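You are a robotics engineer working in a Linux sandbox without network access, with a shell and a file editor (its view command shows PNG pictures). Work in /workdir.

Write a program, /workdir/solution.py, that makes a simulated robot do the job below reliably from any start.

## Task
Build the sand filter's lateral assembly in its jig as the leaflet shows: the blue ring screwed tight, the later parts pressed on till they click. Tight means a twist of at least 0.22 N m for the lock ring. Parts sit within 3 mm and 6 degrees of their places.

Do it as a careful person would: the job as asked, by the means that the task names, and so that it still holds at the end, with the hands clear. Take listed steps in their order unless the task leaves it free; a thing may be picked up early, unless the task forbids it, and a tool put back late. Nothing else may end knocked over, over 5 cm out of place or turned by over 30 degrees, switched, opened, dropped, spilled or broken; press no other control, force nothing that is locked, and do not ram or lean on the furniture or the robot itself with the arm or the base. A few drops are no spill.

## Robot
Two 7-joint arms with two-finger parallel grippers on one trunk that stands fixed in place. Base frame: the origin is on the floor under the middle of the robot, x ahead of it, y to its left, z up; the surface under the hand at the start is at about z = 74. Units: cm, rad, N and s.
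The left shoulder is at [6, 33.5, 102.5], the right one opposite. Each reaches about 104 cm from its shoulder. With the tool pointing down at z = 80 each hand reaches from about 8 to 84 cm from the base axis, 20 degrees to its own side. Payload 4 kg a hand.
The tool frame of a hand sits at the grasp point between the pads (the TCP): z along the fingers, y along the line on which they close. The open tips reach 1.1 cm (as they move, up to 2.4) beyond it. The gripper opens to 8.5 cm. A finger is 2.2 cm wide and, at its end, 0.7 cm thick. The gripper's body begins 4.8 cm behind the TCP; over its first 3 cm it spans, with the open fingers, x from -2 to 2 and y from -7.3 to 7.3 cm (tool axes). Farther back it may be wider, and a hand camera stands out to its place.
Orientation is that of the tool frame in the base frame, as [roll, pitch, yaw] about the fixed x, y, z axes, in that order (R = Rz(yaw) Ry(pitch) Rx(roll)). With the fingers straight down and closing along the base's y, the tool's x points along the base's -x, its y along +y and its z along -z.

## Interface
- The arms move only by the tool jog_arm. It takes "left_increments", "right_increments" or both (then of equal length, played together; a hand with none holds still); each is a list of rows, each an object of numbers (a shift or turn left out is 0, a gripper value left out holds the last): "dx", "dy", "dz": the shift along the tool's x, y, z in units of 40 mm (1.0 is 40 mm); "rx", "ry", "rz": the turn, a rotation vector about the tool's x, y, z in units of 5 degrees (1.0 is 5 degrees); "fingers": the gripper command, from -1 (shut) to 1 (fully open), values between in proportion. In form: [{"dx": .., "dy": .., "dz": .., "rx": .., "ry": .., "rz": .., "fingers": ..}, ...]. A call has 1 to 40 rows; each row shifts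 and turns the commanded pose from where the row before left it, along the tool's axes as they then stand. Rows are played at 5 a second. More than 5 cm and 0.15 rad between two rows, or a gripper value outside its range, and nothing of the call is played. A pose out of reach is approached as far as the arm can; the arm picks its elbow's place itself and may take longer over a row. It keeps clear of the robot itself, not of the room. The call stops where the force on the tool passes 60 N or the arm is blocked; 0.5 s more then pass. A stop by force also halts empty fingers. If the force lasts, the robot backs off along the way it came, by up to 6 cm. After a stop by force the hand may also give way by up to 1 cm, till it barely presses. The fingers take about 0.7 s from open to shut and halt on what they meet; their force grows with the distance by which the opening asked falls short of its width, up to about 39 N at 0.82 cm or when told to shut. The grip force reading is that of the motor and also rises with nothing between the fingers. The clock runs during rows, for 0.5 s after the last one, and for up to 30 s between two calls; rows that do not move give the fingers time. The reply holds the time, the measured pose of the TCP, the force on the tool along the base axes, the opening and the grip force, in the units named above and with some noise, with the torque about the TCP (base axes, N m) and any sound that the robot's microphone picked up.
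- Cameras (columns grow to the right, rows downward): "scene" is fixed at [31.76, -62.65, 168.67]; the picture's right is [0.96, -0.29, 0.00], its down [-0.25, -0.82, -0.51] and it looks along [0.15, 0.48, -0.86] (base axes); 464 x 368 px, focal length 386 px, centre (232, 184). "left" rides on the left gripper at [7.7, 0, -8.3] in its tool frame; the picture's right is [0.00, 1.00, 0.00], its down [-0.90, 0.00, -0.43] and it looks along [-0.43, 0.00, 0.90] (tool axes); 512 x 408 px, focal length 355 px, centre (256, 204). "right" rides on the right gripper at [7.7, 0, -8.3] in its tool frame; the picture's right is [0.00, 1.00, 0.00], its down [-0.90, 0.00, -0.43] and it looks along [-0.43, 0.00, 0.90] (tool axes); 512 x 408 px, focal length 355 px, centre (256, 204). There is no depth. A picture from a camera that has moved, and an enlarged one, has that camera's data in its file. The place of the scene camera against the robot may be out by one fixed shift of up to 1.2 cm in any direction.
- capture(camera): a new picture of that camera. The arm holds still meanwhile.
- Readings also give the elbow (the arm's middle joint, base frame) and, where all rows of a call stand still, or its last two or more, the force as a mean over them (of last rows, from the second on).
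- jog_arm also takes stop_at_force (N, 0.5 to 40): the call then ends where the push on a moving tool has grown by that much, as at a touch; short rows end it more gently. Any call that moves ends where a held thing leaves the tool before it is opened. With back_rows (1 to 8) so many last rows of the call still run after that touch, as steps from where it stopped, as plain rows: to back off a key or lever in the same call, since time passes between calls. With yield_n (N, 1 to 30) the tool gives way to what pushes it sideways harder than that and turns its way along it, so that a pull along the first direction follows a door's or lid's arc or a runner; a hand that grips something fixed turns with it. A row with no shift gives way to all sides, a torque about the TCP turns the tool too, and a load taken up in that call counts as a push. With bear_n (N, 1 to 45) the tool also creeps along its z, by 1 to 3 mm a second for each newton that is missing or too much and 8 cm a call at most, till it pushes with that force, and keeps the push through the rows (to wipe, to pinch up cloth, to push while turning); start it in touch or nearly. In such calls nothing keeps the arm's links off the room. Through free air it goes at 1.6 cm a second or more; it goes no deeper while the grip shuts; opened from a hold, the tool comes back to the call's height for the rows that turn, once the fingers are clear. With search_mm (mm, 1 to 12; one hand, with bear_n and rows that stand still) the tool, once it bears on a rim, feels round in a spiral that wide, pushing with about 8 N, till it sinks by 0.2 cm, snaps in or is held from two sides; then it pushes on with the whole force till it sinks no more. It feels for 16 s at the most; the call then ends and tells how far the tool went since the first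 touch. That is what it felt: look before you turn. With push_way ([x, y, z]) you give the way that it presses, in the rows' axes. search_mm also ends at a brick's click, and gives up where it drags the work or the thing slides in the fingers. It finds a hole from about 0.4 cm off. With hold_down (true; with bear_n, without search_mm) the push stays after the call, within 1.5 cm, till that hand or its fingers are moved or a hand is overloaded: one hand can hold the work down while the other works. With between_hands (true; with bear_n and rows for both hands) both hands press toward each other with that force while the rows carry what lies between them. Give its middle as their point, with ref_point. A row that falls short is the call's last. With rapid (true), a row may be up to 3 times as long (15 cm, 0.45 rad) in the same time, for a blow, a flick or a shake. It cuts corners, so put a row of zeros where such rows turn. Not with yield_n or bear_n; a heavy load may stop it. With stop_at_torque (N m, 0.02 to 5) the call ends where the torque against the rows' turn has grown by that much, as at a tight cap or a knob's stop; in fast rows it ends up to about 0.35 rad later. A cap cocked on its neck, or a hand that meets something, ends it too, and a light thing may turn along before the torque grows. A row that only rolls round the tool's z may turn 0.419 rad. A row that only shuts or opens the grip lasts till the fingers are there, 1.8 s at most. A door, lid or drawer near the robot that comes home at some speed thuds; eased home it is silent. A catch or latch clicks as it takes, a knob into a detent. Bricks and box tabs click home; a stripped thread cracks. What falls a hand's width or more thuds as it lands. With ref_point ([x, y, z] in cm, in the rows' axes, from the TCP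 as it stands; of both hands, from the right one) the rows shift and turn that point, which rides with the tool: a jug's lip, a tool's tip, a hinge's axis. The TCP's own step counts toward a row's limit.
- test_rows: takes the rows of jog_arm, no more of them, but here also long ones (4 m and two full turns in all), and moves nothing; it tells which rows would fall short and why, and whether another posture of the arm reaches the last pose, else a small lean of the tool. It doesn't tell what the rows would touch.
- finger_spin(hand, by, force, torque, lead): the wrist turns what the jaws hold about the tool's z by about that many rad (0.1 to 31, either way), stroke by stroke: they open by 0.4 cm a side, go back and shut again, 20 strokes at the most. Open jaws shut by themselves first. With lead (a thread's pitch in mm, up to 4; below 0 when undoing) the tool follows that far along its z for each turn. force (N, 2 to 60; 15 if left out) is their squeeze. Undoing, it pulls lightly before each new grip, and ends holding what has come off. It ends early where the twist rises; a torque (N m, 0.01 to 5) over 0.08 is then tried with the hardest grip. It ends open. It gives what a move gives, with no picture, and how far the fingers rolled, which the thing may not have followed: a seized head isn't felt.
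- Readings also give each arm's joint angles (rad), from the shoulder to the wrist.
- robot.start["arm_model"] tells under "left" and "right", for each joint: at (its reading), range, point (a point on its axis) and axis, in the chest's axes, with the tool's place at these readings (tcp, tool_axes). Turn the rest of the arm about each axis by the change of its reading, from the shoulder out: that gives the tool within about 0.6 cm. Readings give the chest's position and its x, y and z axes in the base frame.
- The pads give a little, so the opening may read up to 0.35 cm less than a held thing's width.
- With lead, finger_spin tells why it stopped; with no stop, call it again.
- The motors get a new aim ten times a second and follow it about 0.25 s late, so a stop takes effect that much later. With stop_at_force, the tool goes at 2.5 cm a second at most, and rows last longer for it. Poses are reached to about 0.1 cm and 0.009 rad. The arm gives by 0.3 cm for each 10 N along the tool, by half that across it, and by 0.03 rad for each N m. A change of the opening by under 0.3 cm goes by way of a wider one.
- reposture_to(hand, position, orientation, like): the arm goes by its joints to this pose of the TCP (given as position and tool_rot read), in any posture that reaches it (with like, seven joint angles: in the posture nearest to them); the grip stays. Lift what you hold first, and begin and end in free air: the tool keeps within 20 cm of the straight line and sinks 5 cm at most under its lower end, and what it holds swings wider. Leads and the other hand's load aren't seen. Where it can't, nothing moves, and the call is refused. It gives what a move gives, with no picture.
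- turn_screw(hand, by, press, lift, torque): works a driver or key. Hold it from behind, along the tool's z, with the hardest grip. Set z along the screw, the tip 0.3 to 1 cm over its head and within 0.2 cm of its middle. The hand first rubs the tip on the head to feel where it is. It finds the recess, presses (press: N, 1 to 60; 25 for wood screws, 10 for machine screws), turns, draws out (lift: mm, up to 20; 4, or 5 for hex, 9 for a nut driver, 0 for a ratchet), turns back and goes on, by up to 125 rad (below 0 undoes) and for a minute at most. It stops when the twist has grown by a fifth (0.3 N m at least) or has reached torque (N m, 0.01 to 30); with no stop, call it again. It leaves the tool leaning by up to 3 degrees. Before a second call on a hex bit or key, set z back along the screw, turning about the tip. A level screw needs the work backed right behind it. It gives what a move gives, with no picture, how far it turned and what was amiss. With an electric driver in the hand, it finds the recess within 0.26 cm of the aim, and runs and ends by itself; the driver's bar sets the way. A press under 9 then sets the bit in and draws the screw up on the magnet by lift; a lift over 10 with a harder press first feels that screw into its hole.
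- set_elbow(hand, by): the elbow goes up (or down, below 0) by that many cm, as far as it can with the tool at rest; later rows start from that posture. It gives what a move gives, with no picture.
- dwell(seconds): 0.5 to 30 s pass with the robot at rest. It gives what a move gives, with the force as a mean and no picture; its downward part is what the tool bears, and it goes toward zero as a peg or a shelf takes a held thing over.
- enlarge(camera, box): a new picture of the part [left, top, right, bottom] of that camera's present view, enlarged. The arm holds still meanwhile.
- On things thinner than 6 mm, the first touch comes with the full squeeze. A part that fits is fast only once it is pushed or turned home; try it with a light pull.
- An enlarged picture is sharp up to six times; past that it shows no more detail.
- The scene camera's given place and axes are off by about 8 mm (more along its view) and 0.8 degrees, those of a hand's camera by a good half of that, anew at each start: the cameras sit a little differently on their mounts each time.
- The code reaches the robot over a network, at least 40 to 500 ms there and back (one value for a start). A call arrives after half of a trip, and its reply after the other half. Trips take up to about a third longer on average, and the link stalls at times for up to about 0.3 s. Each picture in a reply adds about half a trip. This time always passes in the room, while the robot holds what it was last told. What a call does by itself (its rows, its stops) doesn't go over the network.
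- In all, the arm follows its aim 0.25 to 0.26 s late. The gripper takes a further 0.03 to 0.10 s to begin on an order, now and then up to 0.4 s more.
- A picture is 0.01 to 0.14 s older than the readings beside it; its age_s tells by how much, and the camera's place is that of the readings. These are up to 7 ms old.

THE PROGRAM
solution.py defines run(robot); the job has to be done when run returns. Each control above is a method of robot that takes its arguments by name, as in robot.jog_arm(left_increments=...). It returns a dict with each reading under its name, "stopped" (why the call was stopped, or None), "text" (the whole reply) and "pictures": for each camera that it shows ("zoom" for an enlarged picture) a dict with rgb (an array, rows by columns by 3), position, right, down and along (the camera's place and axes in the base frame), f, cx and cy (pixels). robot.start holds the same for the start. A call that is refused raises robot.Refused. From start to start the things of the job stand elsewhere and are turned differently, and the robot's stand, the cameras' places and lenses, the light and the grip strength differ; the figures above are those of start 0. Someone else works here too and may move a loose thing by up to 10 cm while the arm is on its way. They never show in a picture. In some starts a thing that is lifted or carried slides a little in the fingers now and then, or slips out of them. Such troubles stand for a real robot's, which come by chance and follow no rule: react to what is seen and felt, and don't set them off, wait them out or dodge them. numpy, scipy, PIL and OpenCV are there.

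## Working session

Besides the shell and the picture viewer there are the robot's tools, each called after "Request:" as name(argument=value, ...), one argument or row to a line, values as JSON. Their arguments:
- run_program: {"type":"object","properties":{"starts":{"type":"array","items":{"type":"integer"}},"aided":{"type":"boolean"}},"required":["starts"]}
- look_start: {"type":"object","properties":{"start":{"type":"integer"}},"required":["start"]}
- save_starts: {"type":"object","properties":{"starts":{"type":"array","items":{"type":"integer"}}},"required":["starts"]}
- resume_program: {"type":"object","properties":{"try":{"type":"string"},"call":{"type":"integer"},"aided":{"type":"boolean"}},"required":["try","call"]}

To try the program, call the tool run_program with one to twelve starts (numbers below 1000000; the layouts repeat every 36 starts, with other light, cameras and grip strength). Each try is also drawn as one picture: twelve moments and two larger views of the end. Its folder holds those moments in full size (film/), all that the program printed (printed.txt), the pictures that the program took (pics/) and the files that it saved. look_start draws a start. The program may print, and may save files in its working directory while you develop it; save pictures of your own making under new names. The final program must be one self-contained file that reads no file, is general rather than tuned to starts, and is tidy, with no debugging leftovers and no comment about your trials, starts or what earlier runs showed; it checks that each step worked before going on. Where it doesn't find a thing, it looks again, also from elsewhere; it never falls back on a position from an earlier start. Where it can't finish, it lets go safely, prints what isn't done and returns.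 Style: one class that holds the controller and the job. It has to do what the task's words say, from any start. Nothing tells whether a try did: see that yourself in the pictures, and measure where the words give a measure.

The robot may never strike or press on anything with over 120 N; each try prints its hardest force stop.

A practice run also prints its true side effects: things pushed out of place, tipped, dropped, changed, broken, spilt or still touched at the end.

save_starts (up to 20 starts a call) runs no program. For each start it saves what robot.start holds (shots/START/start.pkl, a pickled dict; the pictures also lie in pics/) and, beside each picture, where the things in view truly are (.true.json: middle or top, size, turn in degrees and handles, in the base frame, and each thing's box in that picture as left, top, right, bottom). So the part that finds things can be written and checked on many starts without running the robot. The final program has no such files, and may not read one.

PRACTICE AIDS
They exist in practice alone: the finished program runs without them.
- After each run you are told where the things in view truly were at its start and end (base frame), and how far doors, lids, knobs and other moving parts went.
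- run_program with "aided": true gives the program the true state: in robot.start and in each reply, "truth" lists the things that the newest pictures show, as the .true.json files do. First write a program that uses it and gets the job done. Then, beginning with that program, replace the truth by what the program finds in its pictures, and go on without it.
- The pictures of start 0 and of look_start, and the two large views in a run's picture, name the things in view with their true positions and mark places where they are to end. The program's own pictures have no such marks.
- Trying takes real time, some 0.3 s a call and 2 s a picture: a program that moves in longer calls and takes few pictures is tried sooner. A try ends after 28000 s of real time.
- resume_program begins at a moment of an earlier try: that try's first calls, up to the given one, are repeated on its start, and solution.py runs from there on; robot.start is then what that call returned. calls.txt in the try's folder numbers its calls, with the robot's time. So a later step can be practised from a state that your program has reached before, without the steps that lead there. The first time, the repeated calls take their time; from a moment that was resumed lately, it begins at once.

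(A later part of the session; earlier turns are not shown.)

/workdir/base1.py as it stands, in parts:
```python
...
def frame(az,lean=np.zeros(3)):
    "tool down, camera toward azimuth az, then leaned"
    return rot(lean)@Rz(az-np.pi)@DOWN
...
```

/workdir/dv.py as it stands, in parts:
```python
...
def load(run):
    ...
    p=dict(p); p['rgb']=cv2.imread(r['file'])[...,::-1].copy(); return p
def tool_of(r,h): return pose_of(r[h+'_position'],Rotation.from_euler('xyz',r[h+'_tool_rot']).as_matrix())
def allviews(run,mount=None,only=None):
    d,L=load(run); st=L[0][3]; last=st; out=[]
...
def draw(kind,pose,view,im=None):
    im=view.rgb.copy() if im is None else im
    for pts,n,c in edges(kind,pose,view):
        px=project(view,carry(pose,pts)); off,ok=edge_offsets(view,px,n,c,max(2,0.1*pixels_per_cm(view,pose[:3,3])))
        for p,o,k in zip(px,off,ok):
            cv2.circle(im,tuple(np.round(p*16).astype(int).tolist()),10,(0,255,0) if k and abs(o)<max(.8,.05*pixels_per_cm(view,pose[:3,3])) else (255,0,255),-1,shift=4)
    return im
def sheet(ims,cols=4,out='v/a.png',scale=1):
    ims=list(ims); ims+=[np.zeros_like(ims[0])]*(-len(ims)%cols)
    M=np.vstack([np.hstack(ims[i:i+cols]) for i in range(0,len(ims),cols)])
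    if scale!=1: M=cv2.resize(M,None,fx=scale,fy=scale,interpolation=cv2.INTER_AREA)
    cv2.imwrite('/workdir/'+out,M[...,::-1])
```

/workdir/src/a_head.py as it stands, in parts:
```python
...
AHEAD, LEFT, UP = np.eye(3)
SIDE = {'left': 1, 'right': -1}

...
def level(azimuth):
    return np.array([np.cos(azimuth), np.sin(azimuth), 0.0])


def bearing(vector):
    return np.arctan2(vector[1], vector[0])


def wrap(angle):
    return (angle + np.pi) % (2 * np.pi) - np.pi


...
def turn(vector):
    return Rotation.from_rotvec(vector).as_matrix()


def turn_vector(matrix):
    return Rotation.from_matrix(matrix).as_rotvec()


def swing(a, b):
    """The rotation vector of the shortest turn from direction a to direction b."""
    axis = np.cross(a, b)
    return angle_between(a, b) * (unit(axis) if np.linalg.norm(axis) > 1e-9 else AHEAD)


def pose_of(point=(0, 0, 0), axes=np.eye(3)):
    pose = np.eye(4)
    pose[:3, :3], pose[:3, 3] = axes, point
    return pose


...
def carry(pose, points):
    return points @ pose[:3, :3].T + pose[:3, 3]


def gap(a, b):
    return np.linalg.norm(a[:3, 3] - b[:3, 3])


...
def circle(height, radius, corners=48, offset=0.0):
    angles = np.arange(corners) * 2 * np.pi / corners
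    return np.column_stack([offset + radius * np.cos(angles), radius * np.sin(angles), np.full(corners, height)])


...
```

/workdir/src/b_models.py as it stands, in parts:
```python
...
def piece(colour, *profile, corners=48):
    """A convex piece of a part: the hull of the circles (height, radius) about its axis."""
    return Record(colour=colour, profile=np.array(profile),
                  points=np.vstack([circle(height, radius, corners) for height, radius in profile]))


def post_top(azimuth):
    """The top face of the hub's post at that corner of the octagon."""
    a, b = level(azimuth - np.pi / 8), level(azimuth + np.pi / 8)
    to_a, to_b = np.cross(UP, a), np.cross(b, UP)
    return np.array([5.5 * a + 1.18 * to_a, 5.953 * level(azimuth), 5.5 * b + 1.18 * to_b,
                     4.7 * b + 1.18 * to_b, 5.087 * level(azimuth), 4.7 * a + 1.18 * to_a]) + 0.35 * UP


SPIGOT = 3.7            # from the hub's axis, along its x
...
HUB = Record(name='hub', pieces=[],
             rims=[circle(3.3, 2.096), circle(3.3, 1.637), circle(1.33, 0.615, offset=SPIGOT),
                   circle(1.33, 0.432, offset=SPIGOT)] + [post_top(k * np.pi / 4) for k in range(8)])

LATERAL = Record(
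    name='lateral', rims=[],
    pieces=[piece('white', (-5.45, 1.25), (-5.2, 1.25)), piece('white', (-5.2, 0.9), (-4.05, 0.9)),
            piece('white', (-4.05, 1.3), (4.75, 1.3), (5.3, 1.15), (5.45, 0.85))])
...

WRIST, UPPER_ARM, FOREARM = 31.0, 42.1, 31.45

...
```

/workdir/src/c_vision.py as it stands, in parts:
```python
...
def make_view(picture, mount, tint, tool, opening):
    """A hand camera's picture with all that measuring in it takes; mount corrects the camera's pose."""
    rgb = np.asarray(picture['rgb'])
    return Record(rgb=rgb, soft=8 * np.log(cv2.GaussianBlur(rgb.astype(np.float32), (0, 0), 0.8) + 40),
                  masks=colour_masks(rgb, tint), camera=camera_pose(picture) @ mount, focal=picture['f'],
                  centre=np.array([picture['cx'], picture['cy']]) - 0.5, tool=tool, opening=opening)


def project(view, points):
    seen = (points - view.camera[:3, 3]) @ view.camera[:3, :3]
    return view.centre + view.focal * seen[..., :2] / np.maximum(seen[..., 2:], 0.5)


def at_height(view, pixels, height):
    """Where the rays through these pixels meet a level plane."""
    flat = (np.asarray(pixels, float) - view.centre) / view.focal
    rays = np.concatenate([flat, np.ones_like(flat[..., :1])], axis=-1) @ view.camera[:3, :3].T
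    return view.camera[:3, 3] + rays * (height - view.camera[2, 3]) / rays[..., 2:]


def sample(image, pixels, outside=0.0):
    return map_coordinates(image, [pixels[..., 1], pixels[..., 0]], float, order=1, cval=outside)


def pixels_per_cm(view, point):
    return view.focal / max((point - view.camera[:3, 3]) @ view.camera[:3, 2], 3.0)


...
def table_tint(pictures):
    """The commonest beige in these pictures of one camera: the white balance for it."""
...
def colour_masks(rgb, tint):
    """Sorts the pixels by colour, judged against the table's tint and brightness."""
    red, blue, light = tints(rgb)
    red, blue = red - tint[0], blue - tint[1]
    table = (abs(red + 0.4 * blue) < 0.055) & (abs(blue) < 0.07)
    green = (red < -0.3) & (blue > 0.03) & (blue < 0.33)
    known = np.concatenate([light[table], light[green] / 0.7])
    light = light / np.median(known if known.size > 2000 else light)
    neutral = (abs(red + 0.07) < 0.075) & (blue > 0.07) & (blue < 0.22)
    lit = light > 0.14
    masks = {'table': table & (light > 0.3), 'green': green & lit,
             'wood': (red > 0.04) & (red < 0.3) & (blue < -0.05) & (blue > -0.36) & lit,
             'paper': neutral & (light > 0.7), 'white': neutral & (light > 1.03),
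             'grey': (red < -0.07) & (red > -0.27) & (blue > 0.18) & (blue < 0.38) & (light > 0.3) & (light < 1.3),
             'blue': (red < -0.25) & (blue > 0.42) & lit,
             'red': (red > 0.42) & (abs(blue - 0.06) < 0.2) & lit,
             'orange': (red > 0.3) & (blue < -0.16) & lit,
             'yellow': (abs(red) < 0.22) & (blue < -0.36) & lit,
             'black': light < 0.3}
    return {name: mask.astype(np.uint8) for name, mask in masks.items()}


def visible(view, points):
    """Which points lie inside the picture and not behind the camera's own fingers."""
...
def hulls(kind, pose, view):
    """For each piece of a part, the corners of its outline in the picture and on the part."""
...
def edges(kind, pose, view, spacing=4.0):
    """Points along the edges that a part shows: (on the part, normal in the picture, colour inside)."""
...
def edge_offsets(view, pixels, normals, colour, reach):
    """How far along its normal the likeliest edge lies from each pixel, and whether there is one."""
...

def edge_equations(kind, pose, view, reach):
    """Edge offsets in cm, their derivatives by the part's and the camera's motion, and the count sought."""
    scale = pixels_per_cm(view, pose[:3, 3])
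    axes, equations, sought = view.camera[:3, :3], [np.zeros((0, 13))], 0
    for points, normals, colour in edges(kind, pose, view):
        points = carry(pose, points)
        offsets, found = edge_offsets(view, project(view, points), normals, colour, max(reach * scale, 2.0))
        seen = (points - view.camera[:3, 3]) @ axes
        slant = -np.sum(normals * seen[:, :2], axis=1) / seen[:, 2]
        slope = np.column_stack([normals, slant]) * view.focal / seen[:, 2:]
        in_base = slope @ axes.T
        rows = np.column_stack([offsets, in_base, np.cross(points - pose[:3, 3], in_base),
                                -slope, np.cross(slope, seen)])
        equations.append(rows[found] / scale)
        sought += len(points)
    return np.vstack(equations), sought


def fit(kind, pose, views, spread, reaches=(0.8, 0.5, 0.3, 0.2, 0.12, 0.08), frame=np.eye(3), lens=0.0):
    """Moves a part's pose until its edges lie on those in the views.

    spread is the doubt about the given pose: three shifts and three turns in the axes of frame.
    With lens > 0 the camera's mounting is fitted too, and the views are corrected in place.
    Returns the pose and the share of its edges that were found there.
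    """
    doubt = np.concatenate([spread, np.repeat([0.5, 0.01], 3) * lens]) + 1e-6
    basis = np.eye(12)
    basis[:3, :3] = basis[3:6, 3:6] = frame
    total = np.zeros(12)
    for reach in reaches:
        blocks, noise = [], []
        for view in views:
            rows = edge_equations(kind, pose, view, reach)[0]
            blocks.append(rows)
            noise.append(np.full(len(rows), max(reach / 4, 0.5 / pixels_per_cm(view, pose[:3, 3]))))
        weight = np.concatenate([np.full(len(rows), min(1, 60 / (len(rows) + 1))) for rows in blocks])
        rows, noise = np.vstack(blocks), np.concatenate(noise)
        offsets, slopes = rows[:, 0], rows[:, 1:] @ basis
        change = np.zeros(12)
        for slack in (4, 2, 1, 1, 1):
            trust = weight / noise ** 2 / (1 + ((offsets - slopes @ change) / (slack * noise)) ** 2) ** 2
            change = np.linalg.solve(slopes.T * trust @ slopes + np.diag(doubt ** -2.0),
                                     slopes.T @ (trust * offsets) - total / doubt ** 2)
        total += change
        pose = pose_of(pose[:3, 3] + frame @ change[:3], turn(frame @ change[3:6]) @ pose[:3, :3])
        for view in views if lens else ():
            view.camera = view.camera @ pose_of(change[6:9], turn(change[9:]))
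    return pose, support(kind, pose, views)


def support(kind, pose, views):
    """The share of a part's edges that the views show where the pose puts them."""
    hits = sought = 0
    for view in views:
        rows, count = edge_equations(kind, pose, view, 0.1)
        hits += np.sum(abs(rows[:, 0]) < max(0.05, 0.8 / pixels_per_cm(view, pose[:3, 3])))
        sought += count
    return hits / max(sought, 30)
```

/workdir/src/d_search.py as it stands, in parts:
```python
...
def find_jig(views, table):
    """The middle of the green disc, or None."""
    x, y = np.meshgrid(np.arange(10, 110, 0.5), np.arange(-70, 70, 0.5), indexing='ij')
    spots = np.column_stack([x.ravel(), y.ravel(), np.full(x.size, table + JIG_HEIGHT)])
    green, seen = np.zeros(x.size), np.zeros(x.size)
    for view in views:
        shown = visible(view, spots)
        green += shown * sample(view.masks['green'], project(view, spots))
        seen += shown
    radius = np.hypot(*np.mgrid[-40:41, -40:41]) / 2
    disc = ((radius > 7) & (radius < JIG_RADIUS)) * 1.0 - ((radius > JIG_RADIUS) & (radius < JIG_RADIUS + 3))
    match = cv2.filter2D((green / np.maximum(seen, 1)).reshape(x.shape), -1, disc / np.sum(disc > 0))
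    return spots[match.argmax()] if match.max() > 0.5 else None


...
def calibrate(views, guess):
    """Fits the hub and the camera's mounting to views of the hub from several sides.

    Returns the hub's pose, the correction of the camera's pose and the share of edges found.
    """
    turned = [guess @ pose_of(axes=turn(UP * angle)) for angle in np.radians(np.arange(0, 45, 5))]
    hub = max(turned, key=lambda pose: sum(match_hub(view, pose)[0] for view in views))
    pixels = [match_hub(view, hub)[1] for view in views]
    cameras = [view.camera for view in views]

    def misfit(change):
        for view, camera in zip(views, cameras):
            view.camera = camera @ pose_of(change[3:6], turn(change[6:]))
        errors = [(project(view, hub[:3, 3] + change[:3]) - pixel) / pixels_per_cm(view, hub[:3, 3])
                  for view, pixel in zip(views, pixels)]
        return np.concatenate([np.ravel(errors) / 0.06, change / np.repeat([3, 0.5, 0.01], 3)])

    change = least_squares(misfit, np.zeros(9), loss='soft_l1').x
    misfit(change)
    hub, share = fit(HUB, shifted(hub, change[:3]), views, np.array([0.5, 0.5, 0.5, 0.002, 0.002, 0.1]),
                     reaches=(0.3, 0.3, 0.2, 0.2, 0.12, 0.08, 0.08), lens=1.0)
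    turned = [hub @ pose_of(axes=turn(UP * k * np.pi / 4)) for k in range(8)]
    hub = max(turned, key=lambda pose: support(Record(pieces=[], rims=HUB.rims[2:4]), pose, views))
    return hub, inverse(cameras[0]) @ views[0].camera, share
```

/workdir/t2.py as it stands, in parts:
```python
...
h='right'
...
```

```bash
cd /workdir && python3 - <<'E'
p='src/c_vision.py'; s=open(p).read()
a=s.index("    neutral = (abs(red"); b=s.index("    return {name: mask")
s=s[:a]+"""    lit = light > 0.14
    masks = {'green': green & lit,
             'wood': (red > 0.04) & (red < 0.3) & (blue < -0.05) & (blue > -0.36) & lit,
             'white': (abs(red + 0.07) < 0.085) & (blue > 0.07) & (blue < 0.24) & (light > 0.85),
             'grey': (red < -0.07) & (red > -0.27) & (blue > 0.17) & (blue < 0.38) & (light > 0.55) & (light < 1.3),
             'blue': (red < -0.25) & (blue > 0.42) & lit,
             'red': (red > 0.38) & (abs(blue - 0.06) < 0.2) & lit,
             'orange': (red > 0.3) & (blue < -0.16) & lit,
             'yellow': (abs(red) < 0.22) & (blue < -0.3) & lit,
             'black': light < 0.38}
    mint = (red < -0.15) & (red > -0.32) & (blue > 0.02) & (blue < 0.16)
    floor = (red < 0) & (blue > 0.1) & (light < 0.62)
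    masks['ground'] = table | green | mint | floor | masks['wood']
"""+s[b:]
open(p,'w').write(s)

p='src/b_models.py'; s=open(p).read()
a=s.index("LATERAL = Record("); b=s.index("WRIST, UPPER")
s=s[:a]+'''LATERAL = make_kind(
    'lateral', [piece('white', (-4.05, 1.3), (4.75, 1.3), (5.3, 1.15), (5.45, 0.85)),
                piece('white', (-5.2, 0.9), (-4.05, 0.9)), piece('white', (-5.45, 1.25), (-5.2, 1.25))])
COVER = make_kind(
    'hub cover', [piece('grey', (-0.9, 5.95), (-0.4, 5.95), corners=8), piece('grey', (-0.4, 2.7), (0.9, 2.7))],
    rims=[circle(0.9, 2.7), circle(0.9, 2.2), circle(-0.4, 1.0, offset=SPIGOT), circle(-0.4, 0.8, offset=SPIGOT)])
RING = make_kind(
    'lock ring', [piece('blue', (-0.8, 2.88), (0.8, 2.88))], rims=[circle(0.8, 2.15)])
TUBE = make_kind(
    'air bleed tube', [piece('yellow', (-6.25, 0.4), (6.25, 0.4)), piece('black', (4.85, 0.6), (5.45, 0.6))])
SCREEN = make_kind(
    'bleed screen', [piece('red', (-1.3, 0.8), (1.1, 0.8), (1.3, 0.6))], rims=[circle(1.3, 0.6)])
STANDPIPE = make_kind(
    'standpipe', [piece('white', (-9.5, 1.6), (9.5, 1.6)), piece('blue', (6.7, 1.9), (7.3, 1.9))],
    rims=[circle(9.5, 1.6), circle(9.5, 1.25)])
CUP = make_kind(
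    'diffuser cup', [piece('black', (-0.5, 2.0), (1.0, 2.77), (2.5, 2.77)), piece('black', (-2.5, 2.0), (-0.5, 2.0))],
    rims=[circle(2.5, 2.77), circle(2.5, 2.5)])
SHIELD = make_kind(
    'sand shield', [piece('orange', (-0.8, 2.8), (-0.55, 2.8), (-0.4, 2.6)), piece('orange', (-1.4, 2.4), (-0.8, 2.4)),
                    piece('orange', (-0.4, 0.9), (1.25, 0.9), (1.4, 0.75))], rims=[circle(1.4, 0.75)])
KINDS = (LATERAL, COVER, RING, TUBE, SCREEN, STANDPIPE, CUP, SHIELD)

'''+s[b:]
s=s.replace('''def post_top(azimuth):''','''def make_kind(name, pieces, rims=(), **handling):
    """A kind of part; rims are edges on its upper side that lie within its outline."""
    points = np.vstack([body.points for body in pieces])
    return Record(name=name, pieces=pieces, rims=rims, colour=pieces[0].colour, points=points,
                  half_length=points[:, 2].max(), radius=points[:, 0].max(), **handling)


def post_top(azimuth):''')
open(p,'w').write(s)
E
cat >> src/d_search.py <<'E'
def rests(kind, table):
    """Poses in which a part can rest on the table; the two ways round of a lying one count as one."""
    poses = []
    if kind is not LATERAL:
        poses += [pose_of(UP * (table + kind.half_length), turn(UP * spin))
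                  for spin in (np.radians([0, 15, 30]) if kind is COVER else [0])]
    if kind.half_length > 0.8 * kind.radius:
        count = int(np.clip(6 * kind.half_length, 6, 36))
        poses += [pose_of(UP * (table + kind.radius), turn(swing(UP, level(np.pi * k / count)))) for k in range(count)]
    return poses


def variants(kind, pose):
    """The poses in which a part has much the same outline as in this one."""
    if kind is COVER:
        return [pose @ pose_of(axes=turn(UP * k * np.pi / 4)) for k in range(8)]
    return [pose, pose @ FLIP] if pose[2, 2] < 0.7 or kind in (CUP, STANDPIPE) else [pose]


def outline_pattern(kind, pose, view, size):
    """Weights about the part's middle: for its colour just inside its outline, against it just outside."""
    middle = project(view, pose[:3, 3])
    loops = [(pixels - middle) * size for pixels, _, _ in hulls(kind, pose, view)]
    half = np.ceil(abs(np.vstack(loops)).max(axis=0)).astype(int) + 4
    body = np.zeros(2 * half[::-1] + 1, np.uint8)
    for loop in loops:
        cv2.fillPoly(body, [np.round((loop + half) * 16).astype(np.int32)], 1, shift=4)
    inner, outer = body - cv2.erode(body, disc(3)), cv2.dilate(body, disc(3)) - body
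    return (inner / inner.sum() - outer / outer.sum()).astype(np.float32)


def outline_map(kind, view, poses):
    """For each pixel, how well the part's outline fits with its middle there, and in which of the poses."""
    size = 6 * (view.camera[2, 3] - poses[0][2, 3]) / view.focal
    mask = cv2.resize(view.masks[kind.colour].astype(np.float32), None, fx=size, fy=size, interpolation=cv2.INTER_AREA)
    best, which = np.zeros_like(mask), np.zeros(mask.shape, int)
    _, _, blobs, middles = cv2.connectedComponentsWithStats(cv2.dilate((mask > 0.4).astype(np.uint8), disc(2)))
    for (left, top, width, height, area), middle in zip(blobs[1:], middles[1:]):
        if area < 36 * kind.radius * kind.half_length + 30:
            continue
        window = np.s_[max(top - 3, 0):top + height + 3, max(left - 3, 0):left + width + 3]
        for number, pose in enumerate(poses):
            there = pose_of(at_height(view, (middle + 0.5) / size - 0.5, pose[2, 3]), pose[:3, :3])
            if 8 < gap(there, view.camera) < 3 * (view.camera[2, 3] - pose[2, 3]):
                score = cv2.filter2D(mask[window], -1, outline_pattern(kind, there, view, size),
                                     borderType=cv2.BORDER_CONSTANT)
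                which[window][score > best[window]] = number
                best[window] = np.maximum(best[window], score)
    full = view.rgb.shape[1::-1]
    return cv2.resize(best, full), cv2.resize(which.astype(np.uint8), full, interpolation=cv2.INTER_NEAREST)


def sightings(kind, views, table):
    """Rough poses, the likeliest first, where several views agree on the part's outline."""
    poses = rests(kind, table)
    maps = [outline_map(kind, view, poses) for view in views]
    loose = [cv2.dilate(score, disc(2)) for score, _ in maps]
    found = []
    for view, (score, which) in zip(views, maps):
        for row, column in np.argwhere((score > 0.3) & (score == cv2.dilate(score, disc(5)))):
            rest, rises = poses[which[row, column]], np.arange(0, 9, 0.3)
            ray = np.array([at_height(view, (column, row), rest[2, 3] + rise) for rise in rises])
            shown = np.array([visible(other, ray) for other in views])
            votes = np.array([sample(image, project(other, ray)) for other, image in zip(views, loose)])
            merit = (votes * shown).sum(axis=0) / (shown.sum(axis=0) + 0.3) - 0.02 * rises
            found.append((merit.max() + 0.2 * score[row, column], pose_of(ray[merit.argmax()], rest[:3, :3])))
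    kept = []
    for merit, pose in sorted(found, key=lambda entry: -entry[0]):
        if merit > 0.3 and all(gap(pose, other) > 1.2 or abs(pose[:3, 2] @ other[:3, 2]) < 0.9 for other in kept):
            kept.append(pose)
    return kept


def likeness(kind, pose, views):
    """From 0 to 1: how far the views show the part's edges and colours where the pose puts them."""
    tinted = []
    for colour in {body.colour for body in kind.pieces}:
        shares = []
        for view in views:
            for points, normals, _ in (edge for edge in edges(kind, pose, view) if edge[2] == colour):
                pixels = project(view, carry(pose, points))
                step = normals * max(0.25 * pixels_per_cm(view, pose[:3, 3]), 2)
                shares.append(sample(view.masks[colour], pixels - step) - sample(view.masks[colour], pixels + step))
        share = np.mean(np.concatenate(shares)) if shares else 0.0
        tinted.append(min(share / 0.6, 1) if colour == kind.colour else 0.75 + 0.25 * np.clip(share / 0.3, 0, 1))
    return support(kind, pose, views) * np.prod(tinted)


def refine(kind, pose, views):
    """The pose near a rough one, either way round, that suits the views best, and its likeness."""
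    spread = np.array([1, 1, 0.7, 0.15, 0.15, 0.2] if pose[2, 2] < 0.7 else [1, 1, 0.7, 0.02, 0.02, 0.2])
    pose = fit(kind, pose, views, spread, reaches=(0.9, 0.6, 0.4, 0.25))
    tried = [fit(kind, other, views, spread / 2, reaches=(0.3, 0.15, 0.1)) if kind is not COVER else other
             for other in variants(kind, pose)]
    return max(((other, likeness(kind, other, views)) for other in tried), key=lambda entry: entry[1])


def detect(kind, views, table):
    """Records of the parts of that kind in the views, the surest first."""
    found = []
    for pose in sightings(kind, views, table)[:24 if kind is LATERAL else 6]:
        showing = [view for view in views if visible(view, pose[None, :3, 3])[0]]
        if showing:
            pose, score = refine(kind, pose, showing)
            found.append(Record(kind=kind, pose=pose, score=score, views=showing))
    return sorted(found, key=lambda part: -part.score)


E
python3 - <<'E'
p='/workdir/src/c_vision.py'; s=open(p).read()
s=s.replace("""    Returns the pose and the share of its edges that were found there.
""","")
s=s.replace("    return pose, support(kind, pose, views)\n","    return pose\n")
s=s.replace("def pixels_per_cm(","""def disc(radius):
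    return cv2.getStructuringElement(cv2.MORPH_ELLIPSE, (2 * radius + 1,) * 2)


def pixels_per_cm(""")
open(p,'w').write(s)
p='/workdir/src/d_search.py'; s=open(p).read()
s=s.replace("hub, share = fit(HUB","hub = fit(HUB").replace("views[0].camera, share","views[0].camera, support(HUB, hub, views)").replace("    disc = ((radius","    pattern = ((radius").replace("disc / np.sum(disc > 0)","pattern / np.sum(pattern > 0)")
open(p,'w').write(s)
p='/workdir/src/a_head.py'; s=open(p).read()
s=s.replace("SIDE = {","FLIP = np.diag([1.0, -1.0, -1.0, 1.0])\nSIDE = {")
open(p,'w').write(s)
E
cat > t6.py <<'E'
from dv import *
C=pickle.load(open('cals.pkl','rb'))
KEY={'lateral':'slotted','hub cover':'cover','lock ring':'lock ring','air bleed tube':'bleed tube','bleed screen':'screen','standpipe':'standpipe','diffuser cup':'cup','sand shield':'shield'}
for run in sys.argv[1:] or sorted(C):
    V=[v for v in allviews(run,C[run]['mount']) if not v.zoom]; t0=time.time(); print(run)
    for kind in KINDS:
        T=[t for t in C[run]['truth'] if KEY[kind.name] in t['name']]; F=detect(kind,V,74.); o=[]
        for f in F:
            e=[f.pose[:3,3]-t['centre'] for t in T]; i=np.argmin([np.linalg.norm(x) for x in e]) if T else None
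            if T and np.linalg.norm(e[i])<1.5:
                d=round(np.degrees(wrap(bearing(f.pose[:3,2])-np.radians(T[i]['yaw'])))) if f.pose[2,2]<.7 else (round(np.degrees(wrap(bearing(f.pose[:3,0])-np.radians(T[i]['yaw']-90)))) if kind is COVER else 't%d'%np.degrees(np.arccos(f.pose[2,2])))
                o.append(f"{f.score:.2f}[{len(f.views)}v {np.linalg.norm(e[i][:2]):.2f} {e[i][2]:+.2f} {d}]")
            elif f.score>.15: o.append(f"{f.score:.2f}X({f.pose[0,3]:.0f},{f.pose[1,3]:.0f},{f.pose[2,3]:.0f},{len(f.views)}v)")
        print('  ',kind.name[-7:],len(T),' '.join(o))
    print('   t',round(time.time()-t0,1))
E
python3 t6.py 015_start8 016_start0 016_start10
```

```text
015_start8
   lateral 8 1.00[1v 0.09 +0.31 -1] 0.97[4v 0.09 +0.18 0] 0.97[5v 0.16 +0.22 0] 0.97[4v 0.19 +0.24 0] 0.97[4v 0.14 +0.20 0] 0.96[3v 0.14 +0.25 1] 0.95[2v 0.17 +0.13 0] 0.91[4v 0.15 +0.18 0] 0.73[4v 0.73 +0.30 180] 0.64X(32,28,76,3v) 0.52X(32,-20,75,3v) 0.52X(101,34,75,1v) 0.48X(42,-79,75,1v) 0.47X(78,33,76,2v) 0.39X(100,33,75,1v) 0.38X(77,28,75,3v) 0.37[3v 0.48 +0.06 -171] 0.36X(75,13,76,3v) 0.34X(77,29,75,3v) 0.30X(46,69,75,2v) 0.30X(78,32,75,2v) 0.29X(62,-2,76,2v) 0.28X(61,-8,77,3v)
   b cover 1 0.71[3v 0.11 +0.02 0] 0.41X(49,10,77,3v)
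   ck ring 1 0.91[3v 0.19 -0.03 t2]
   ed tube 1 0.52[3v 0.10 -0.80 t0] 0.19X(71,-11,80,3v)
    screen 1 0.45X(53,78,75,1v) 0.40X(37,73,75,1v)
   andpipe 1 0.86[3v 0.13 +0.04 100] 0.55X(62,-8,79,3v) 0.55X(61,-5,79,2v) 0.54X(61,-4,78,2v) 0.45X(61,-5,77,3v) 0.39X(62,-11,79,3v)
   ser cup 1 0.43[4v 0.18 +0.04 t0] 0.21[4v 0.32 +0.20 125] 0.16[4v 0.84 +0.98 61] 0.13[4v 1.00 +0.55 159] 0.12[4v 1.11 +0.60 22]
    shield 1 0.77[3v 0.11 +0.07 t1]
   t 24.2
016_start0
   lateral 8 0.98[4v 0.14 +0.02 -1] 0.97[3v 0.08 +0.08 0] 0.97[3v 0.12 +0.11 0] 0.96[5v 0.06 +0.14 0] 0.96[3v 0.09 +0.16 0] 0.92[2v 0.12 +0.28 -1] 0.90[3v 0.30 +0.71 2] 0.88[4v 0.08 +0.12 0] 0.82[2v 0.17 +0.45 -2] 0.70[2v 1.44 +0.37 -5] 0.70[5v 1.38 +0.09 0] 0.67[4v 0.96 -0.00 180] 0.66[2v 0.90 +0.16 180] 0.60[4v 1.47 +0.14 180] 0.58[2v 1.07 +0.19 180] 0.58[4v 1.45 +0.17 -180] 0.43X(78,-11,75,3v) 0.35X(77,21,75,3v) 0.33X(39,11,75,5v)
   b cover 1 0.81[5v 0.07 -0.03 0] 0.36X(50,-5,77,3v)
   ck ring 1 0.80[3v 0.08 +0.13 t0]
   ed tube 1 0.58[4v 0.10 +0.12 t0] 0.44[4v 0.17 +1.06 t2] 0.21X(55,64,81,2v) 0.19X(64,-28,80,4v)
    screen 1 0.72[4v 0.03 +0.17 t1] 0.33X(54,59,78,2v) 0.33X(37,58,75,2v)
   andpipe 1 0.79[4v 0.09 +0.06 t0] 0.42X(45,64,78,1v) 0.33X(99,-29,76,1v) 0.25X(46,58,77,1v) 0.24X(45,61,77,1v)
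   ser cup 1 0.23[3v 0.10 -0.01 t1] 0.19[3v 0.51 +0.41 -49] 0.17[3v 0.48 -0.48 -5]
    shield 1 0.85[3v 0.14 +0.03 t0]
   t 29.2
016_start10
   lateral 8 0.97[2v 0.08 +0.31 0] 0.97[4v 0.07 +0.03 0] 0.97[4v 0.12 +0.07 0] 0.96[3v 0.06 -0.01 0] 0.94[4v 0.09 +0.11 0] 0.94[3v 0.14 -0.00 -1] 0.92[3v 0.01 +0.06 -1] 0.90[5v 0.14 +0.04 -1] 0.72[4v 1.28 -0.17 -179] 0.55X(40,21,76,5v) 0.51X(83,-1,75,2v) 0.49X(39,-7,75,4v) 0.46X(92,-5,75,2v) 0.39X(82,-35,76,2v) 0.38X(86,-39,76,2v) 0.35X(81,23,76,3v) 0.35X(81,30,76,3v) 0.31X(82,10,75,3v) 0.20X(90,-6,75,3v)
   b cover 1 0.75[5v 0.16 -0.05 0] 0.41X(55,5,77,5v)
   ck ring 1 0.91[2v 0.15 +0.04 t2]
   ed tube 1 0.60[4v 0.09 +0.18 t0] 0.57[5v 0.15 +0.00 t0] 0.50[5v 0.16 -0.68 t1] 0.16X(52,69,81,2v)
    screen 1 0.69[5v 0.08 +0.17 t0] 0.44X(43,68,76,1v)
   andpipe 1 0.95[2v 0.02 +0.28 -90] 0.58X(87,-40,76,2v) 0.55X(83,-36,76,2v) 0.38X(80,-33,76,2v) 0.30X(83,3,76,2v)
   ser cup 1 0.48[4v 0.05 -0.12 t0] 0.21[4v 0.16 +0.14 -87] 0.20[4v 0.66 +0.09 -7] 0.18[4v 0.58 +1.03 t0] 0.17X(62,-34,78,3v)
    shield 1 0.80[2v 0.13 +0.07 t1]
   t 21.9
```

```bash
cd /workdir && python3 - <<'E'
p='/workdir/src/c_vision.py'; s=open(p).read()
a=s.index("def edge_equations"); b=s.index("def support")
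s=s[:a]+'''def edge_equations(kind, pose, view, reach):
    """A row for each edge point found, and the count of those sought.

    A row holds the point's offset in cm, then its derivatives by the part's motion, by the
    camera's motion and by the blur that makes an outline seem to swell or shrink.
    """
    scale = pixels_per_cm(view, pose[:3, 3])
    axes, equations, sought = view.camera[:3, :3], [np.zeros((0, 14))], 0
    for points, normals, colour in edges(kind, pose, view):
        points = carry(pose, points)
        offsets, found = edge_offsets(view, project(view, points), normals, colour, max(reach * scale, 2.0))
        seen = (points - view.camera[:3, 3]) @ axes
        slant = -np.sum(normals * seen[:, :2], axis=1) / seen[:, 2]
        slope = np.column_stack([normals, slant]) * view.focal / seen[:, 2:]
        in_base = slope @ axes.T
        rows = np.column_stack([offsets, in_base, np.cross(points - pose[:3, 3], in_base),
                                -slope, np.cross(slope, seen), np.full(len(points), bool(colour))])
        equations.append(rows[found] / scale)
        sought += len(points)
    return np.vstack(equations), sought


def fit(kind, pose, views, spread, reaches=(0.8, 0.5, 0.3, 0.2, 0.12, 0.08), frame=np.eye(3), lens=0.0):
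    """Moves a part's pose until its edges lie on those in the views.

    spread is the doubt about the given pose: three shifts and three turns in the axes of frame.
    With lens > 0 the camera's mounting is fitted too, and the views are corrected in place.
    """
    doubt = np.concatenate([spread, np.repeat([0.5, 0.01], 3) * lens, [0.5]]) + 1e-6
    basis = np.eye(13)
    basis[:3, :3] = basis[3:6, 3:6] = frame
    total = np.zeros(13)
    for reach in reaches:
        blocks = [edge_equations(kind, pose, view, reach)[0] for view in views]
        counts = [len(rows) for rows in blocks]
        noise = np.repeat([max(reach / 4, 0.5 / pixels_per_cm(view, pose[:3, 3])) for view in views], counts)
        weight = np.repeat([min(1, 25 / (count + 1)) for count in counts], counts) / noise ** 2
        offsets, slopes = np.vstack(blocks)[:, 0], np.vstack(blocks)[:, 1:] @ basis
        change = np.zeros(13)
        for slack in (4, 2, 1.5, 1.5, 1.5):
            trust = weight / (1 + ((offsets - slopes @ change) / (slack * noise)) ** 2) ** 2
            change = np.linalg.solve(slopes.T * trust @ slopes + np.diag(doubt ** -2.0),
                                     slopes.T @ (trust * offsets) - total / doubt ** 2)
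        total[:12] += change[:12]
        pose = pose_of(pose[:3, 3] + frame @ change[:3], turn(frame @ change[3:6]) @ pose[:3, :3])
        for view in views if lens else ():
            view.camera = view.camera @ pose_of(change[6:9], turn(change[9:12]))
    return pose


'''+s[b:]
open(p,'w').write(s)
E
cat > t7.py <<'E'
from dv import *
V=pickle.load(open('runs/006_start0/views.pkl','rb'))+[v for v in pickle.load(open('runs/007_start0/views.pkl','rb')) if 'zoom' in v]
C=pickle.load(open('cals.pkl','rb'))['016_start0']
tint={h:table_tint([v['full']['rgb'] for v in V if v['h']==h]) for h in SIDE}
print([(v['name'],v['h']) for v in V])
def vs(n): return [make_view(v['zoom'],C['mount'][v['h']],tint[v['h']],pose_of(v['pos'],Rotation.from_euler('xyz',v['rot']).as_matrix()),8.5) for v in V if v['name'].startswith(n)]
up=lambda p,yaw=0: pose_of(p,turn(UP*np.radians(yaw)))
ims=[]
for kind,n,pose in ((COVER,'cover',up([64.3,20.6,74.9],-139)),(RING,'ring',up([68.2,-3.4,74.8])),(SHIELD,'shield',up([69.3,40.1,75.4])),
        (LATERAL,'lat',pose_of([49.7,34.8,75.24],turn(swing(UP,level(np.radians(-164)))))),(SCREEN,'screen',up([46.4,-42.2,75.3])),(CUP,'cup',up([56.3,-44.2,76.5])),(TUBE,'tube',up([63.8,-28.4,82.05])),(STANDPIPE,'pipe',up([50.5,-25.9,84.4]))):
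    if len(sys.argv)>1 and n not in sys.argv: continue
    views=vs(n); p=fit(kind,pose,views,np.array([.5,.5,.5,.01,.01,.05] if n!='lat' else [.5,.5,.5,.05,.05,.05]),reaches=(.3,.3,.2,.12,.08,.08))
    print(kind.name,p[:3,3]-pose[:3,3],turn_vector(p[:3,:3]@pose[:3,:3].T),round(support(kind,p,views),2),round(likeness(kind,p,views),2))
    for v in (views[0],views[-1]): ims.append(draw(kind,p,v))
sheet(ims,4,scale=.95)
E
python3 t7.py
```

```text
[('hub', 'left'), ('hub', 'left'), ('hub', 'left'), ('hub', 'left'), ('hub', 'left'), ('hub', 'left'), ('hub', 'left'), ('hub', 'left'), ('hub', 'left'), ('hub', 'left'), ('ring', 'left'), ('ring', 'left'), ('cover', 'left'), ('cover', 'left'), ('shield', 'left'), ('shield', 'left'), ('lat', 'left'), ('lat', 'left'), ('cover', 'left'), ('shield', 'left'), ('lat', 'left'), ('hub', 'right'), ('hub', 'right'), ('hub', 'right'), ('hub', 'right'), ('hub', 'right'), ('screen', 'right'), ('cup', 'right'), ('cup', 'right'), ('tube', 'right'), ('tubetop', 'right'), ('pipe', 'right')]
hub cover [ 0.023 -0.023  0.005] [0.    0.001 0.008] 0.83 0.83
lock ring [ 0.023 -0.067  0.031] [-0.005 -0.003  0.009] 0.97 0.97
sand shield [ 0.108 -0.075  0.015] [-0.001  0.013  0.005] 0.89 0.84
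lateral [ 0.063 -0.064  0.043] [ 0.002 -0.009 -0.009] 0.88 0.88
bleed screen [ 0.176  0.017 -0.129] [ 0.001 -0.002  0.001] 0.97 0.97
diffuser cup [-0.011 -0.04   0.024] [-0.001 -0.004  0.033] 0.91 0.57
air bleed tube [ 0.19   0.041 -0.065] [-0.004 -0.001  0.003] 0.76 0.76
standpipe [ 0.012 -0.063  0.058] [ 0.    -0.    -0.002] 0.93 0.93
```

View /workdir/v/a.png

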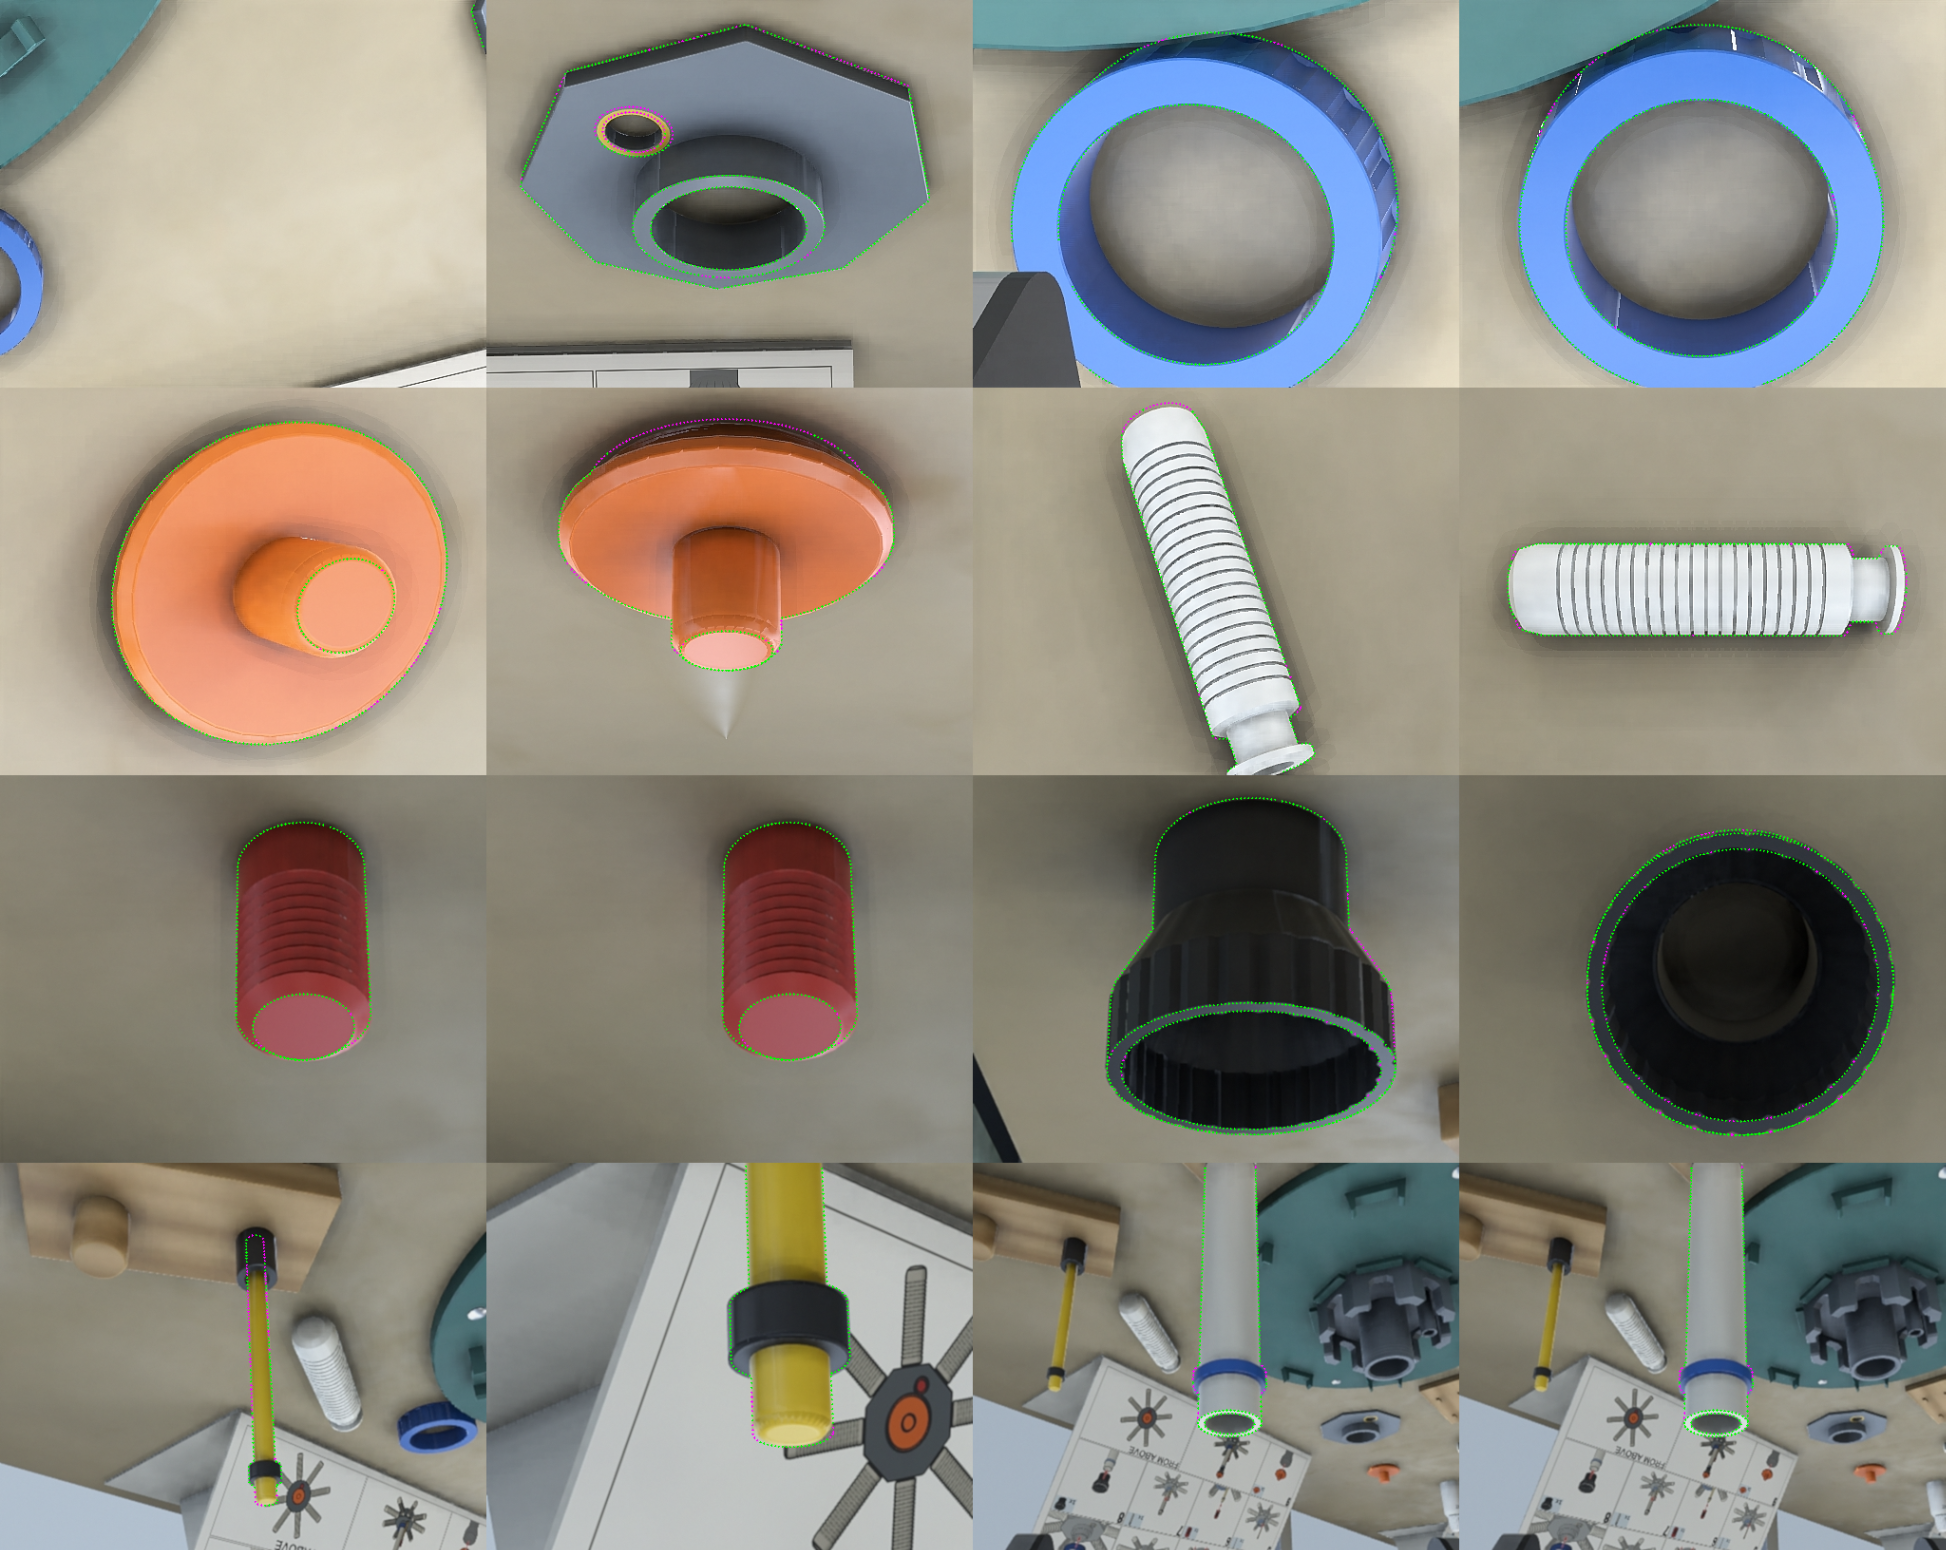

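```bash
cd /workdir && cat > t8.py <<'E'
from dv import *
V=pickle.load(open('runs/006_start0/views.pkl','rb'))+[v for v in pickle.load(open('runs/007_start0/views.pkl','rb')) if 'zoom' in v]
C=pickle.load(open('cals.pkl','rb'))['016_start0']
tint={h:table_tint([v['full']['rgb'] for v in V if v['h']==h]) for h in SIDE}
def vs(n): return [make_view(v['zoom'],C['mount'][v['h']],tint[v['h']],pose_of(v['pos'],Rotation.from_euler('xyz',v['rot']).as_matrix()),8.5) for v in V if v['name'].startswith(n)]
up=lambda p,yaw=0: pose_of(p,turn(UP*np.radians(yaw)))
def segd(P,L):
    a=L;b=np.roll(L,-1,0);d=b-a;t=np.clip(((P[:,None]-a)*d).sum(2)/((d*d).sum(1)+1e-12),0,1)
    e=P[:,None]-a-t[...,None]*d; D=np.linalg.norm(e,axis=2); i=D.argmin(1); r=np.arange(len(P))
    return D[r,i]*np.sign(e[r,i,0]*d[i,1]-e[r,i,1]*d[i,0])
def opt(make,x0,views,pose,spread):
    x=np.array(x0,float); n=len(x); 
    for it in range(3):
        kind=make(x); pose=fit(kind,pose,views,spread,reaches=(.2,.12,.08)); O=[]
        for v in views:
            loops=[h[0] for h in hulls(kind,pose,v)]+[project(v,carry(pose,r)) for r in kind.rims]
            for pts,nn,c in edges(kind,pose,v):
                px=project(v,carry(pose,pts)); off,ok=edge_offsets(v,px,nn,c,max(2,.12*pixels_per_cm(v,pose[:3,3])))
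                k=np.argmin([abs(segd(px,L)).mean() for L in loops])
                if ok.any(): O.append((v,k,(px+off[:,None]*nn)[ok]))
        def res(y):
            kd=make(y[:n]); P=pose_of(pose[:3,3]+y[n:n+3],turn(y[n+3:n+6])@pose[:3,:3]); out=[]; cache={}
            for v,k,px in O:
                if id(v) not in cache: cache[id(v)]=[h[0] for h in hulls(kd,P,v)]+[project(v,carry(P,r)) for r in kd.rims]
                out.append(segd(px,cache[id(v)][k])/pixels_per_cm(v,P[:3,3])/.012)
            return np.concatenate(out+[(y[:n]-x0)/.04,y[n:]/spread*3])
        y=least_squares(res,np.r_[x,np.zeros(6)],loss='cauchy',diff_step=None,x_scale=.01,max_nfev=25).x; x=y[:n]; pose=pose_of(pose[:3,3]+y[n:n+3],turn(y[n+3:n+6])@pose[:3,:3])
    print(kind.name,'\n ',np.array(x0),'\n ',x,pose[:3,3],support(make(x),pose,views)); return [draw(make(x),pose,v) for v in (views[0],views[-1])]
S=np.array([.3,.3,.05,.002,.002,.05]); ims=[]
ims+=opt(lambda x:make_kind('lat',[piece('white',(x[0],x[1]),(x[2],x[1]),(x[3],x[4]),(x[10],x[5])),piece('white',(x[6],x[7]),(x[0],x[7])),piece('white',(-x[10],x[8]),(x[6],x[8]))]),[-4.05,1.3,4.75,5.3,1.15,.85,-5.2,.9,1.25,0,5.45],vs('lat'),pose_of([49.7,34.8,75.24],turn(swing(UP,level(np.radians(-164))))),np.array([.3,.3,.1,.02,.02,.02]))
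ims+=opt(lambda x:make_kind('shield',[piece('orange',(x[0],x[1]),(x[2],x[1]),(x[3],x[4])),piece('orange',(-1.4,x[5]),(x[0],x[6])),piece('orange',(x[3],x[7]),(x[8],x[7]),(1.4,x[9]))],rims=[circle(1.4,x[9])]),[-.8,2.8,-.55,-.4,2.6,2.25,2.4,.9,1.25,.75],vs('shield'),up([69.4,40.05,75.4]),S)
ims+=opt(lambda x:make_kind('cover',[piece('grey',(-.9,x[0]),(x[1],x[0]),corners=8),piece('grey',(x[1],x[2]),(.9,x[2]))],rims=[circle(.9,x[2]),circle(.9,x[3]),circle(x[4],x[5],offset=x[7]),circle(x[4],x[6],offset=x[7])]),[5.95,-.4,2.7,2.2,-.35,1.,.8,3.7],vs('cover')[1:],up([64.3,20.6,74.9],-139),S)
ims+=opt(lambda x:make_kind('cup',[piece('black',(x[0],x[1]),(x[2],x[3]),(2.5,x[3])),piece('black',(-2.5,x[1]),(x[0],x[1]))],rims=[circle(2.5,x[3]),circle(2.5,x[4])]),[-.5,2.,1.1,2.77,2.5],vs('cup'),up([56.3,-44.2,76.5]),S)
ims+=opt(lambda x:make_kind('tube',[piece('yellow',(-3.5,x[0]),(x[1],x[0]),(6.25,x[2])),piece('black',(x[3],x[5]),(x[4],x[5]))]),[.4,6.15,.3,4.85,5.45,.6],vs('tube'),up([63.85,-28.4,82.05]),S)
ims+=opt(lambda x:make_kind('ring',[piece('blue',(-.8,x[0]),(.8,x[0]))],rims=[circle(.8,x[1])]),[2.88,2.15],vs('ring'),up([68.2,-3.45,74.8]),S)
sheet(ims,4,scale=.95)
E
time python3 t8.py
```

```text
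lat 
  [-4.05  1.3   4.75  5.3   1.15  0.85 -5.2   0.9   1.25  0.    5.45] 
  [-3.987  1.298  4.687  5.13   1.183  0.805 -5.235  0.906  1.245  0.     5.416] [49.734 34.73  75.296] 0.9666203059805285
shield 
  [-0.8   2.8  -0.55 -0.4   2.6   2.25  2.4   0.9   1.25  0.75] 
  [-0.841  2.8   -0.603 -0.366  2.528  2.265  2.4    0.885  1.128  0.734] [69.414 40.028 75.428] 0.945010183299389
cover 
  [ 5.95 -0.4   2.7   2.2  -0.35  1.    0.8   3.7 ] 
  [ 5.906 -0.363  2.699  2.18  -0.379  0.941  0.725  3.694] [64.29  20.583 74.926] 0.960095770151636
cup 
  [-0.5   2.    1.1   2.77  2.5 ] 
  [-0.401  1.972  1.139  2.79   2.496] [ 56.278 -44.239  76.52 ] 0.8830495928941525
tube 
  [0.4  6.15 0.3  4.85 5.45 0.6 ] 
  [0.35  6.127 0.321 4.878 5.484 0.574] [ 63.61  -28.772  82.217] 0.9724137931034482
ring 
  [2.88 2.15] 
  [2.9   2.149] [68.246 -3.481 74.776] 0.9738562091503268
real	0m32.759s
user	0m49.542s
sys	0m0.483s
```

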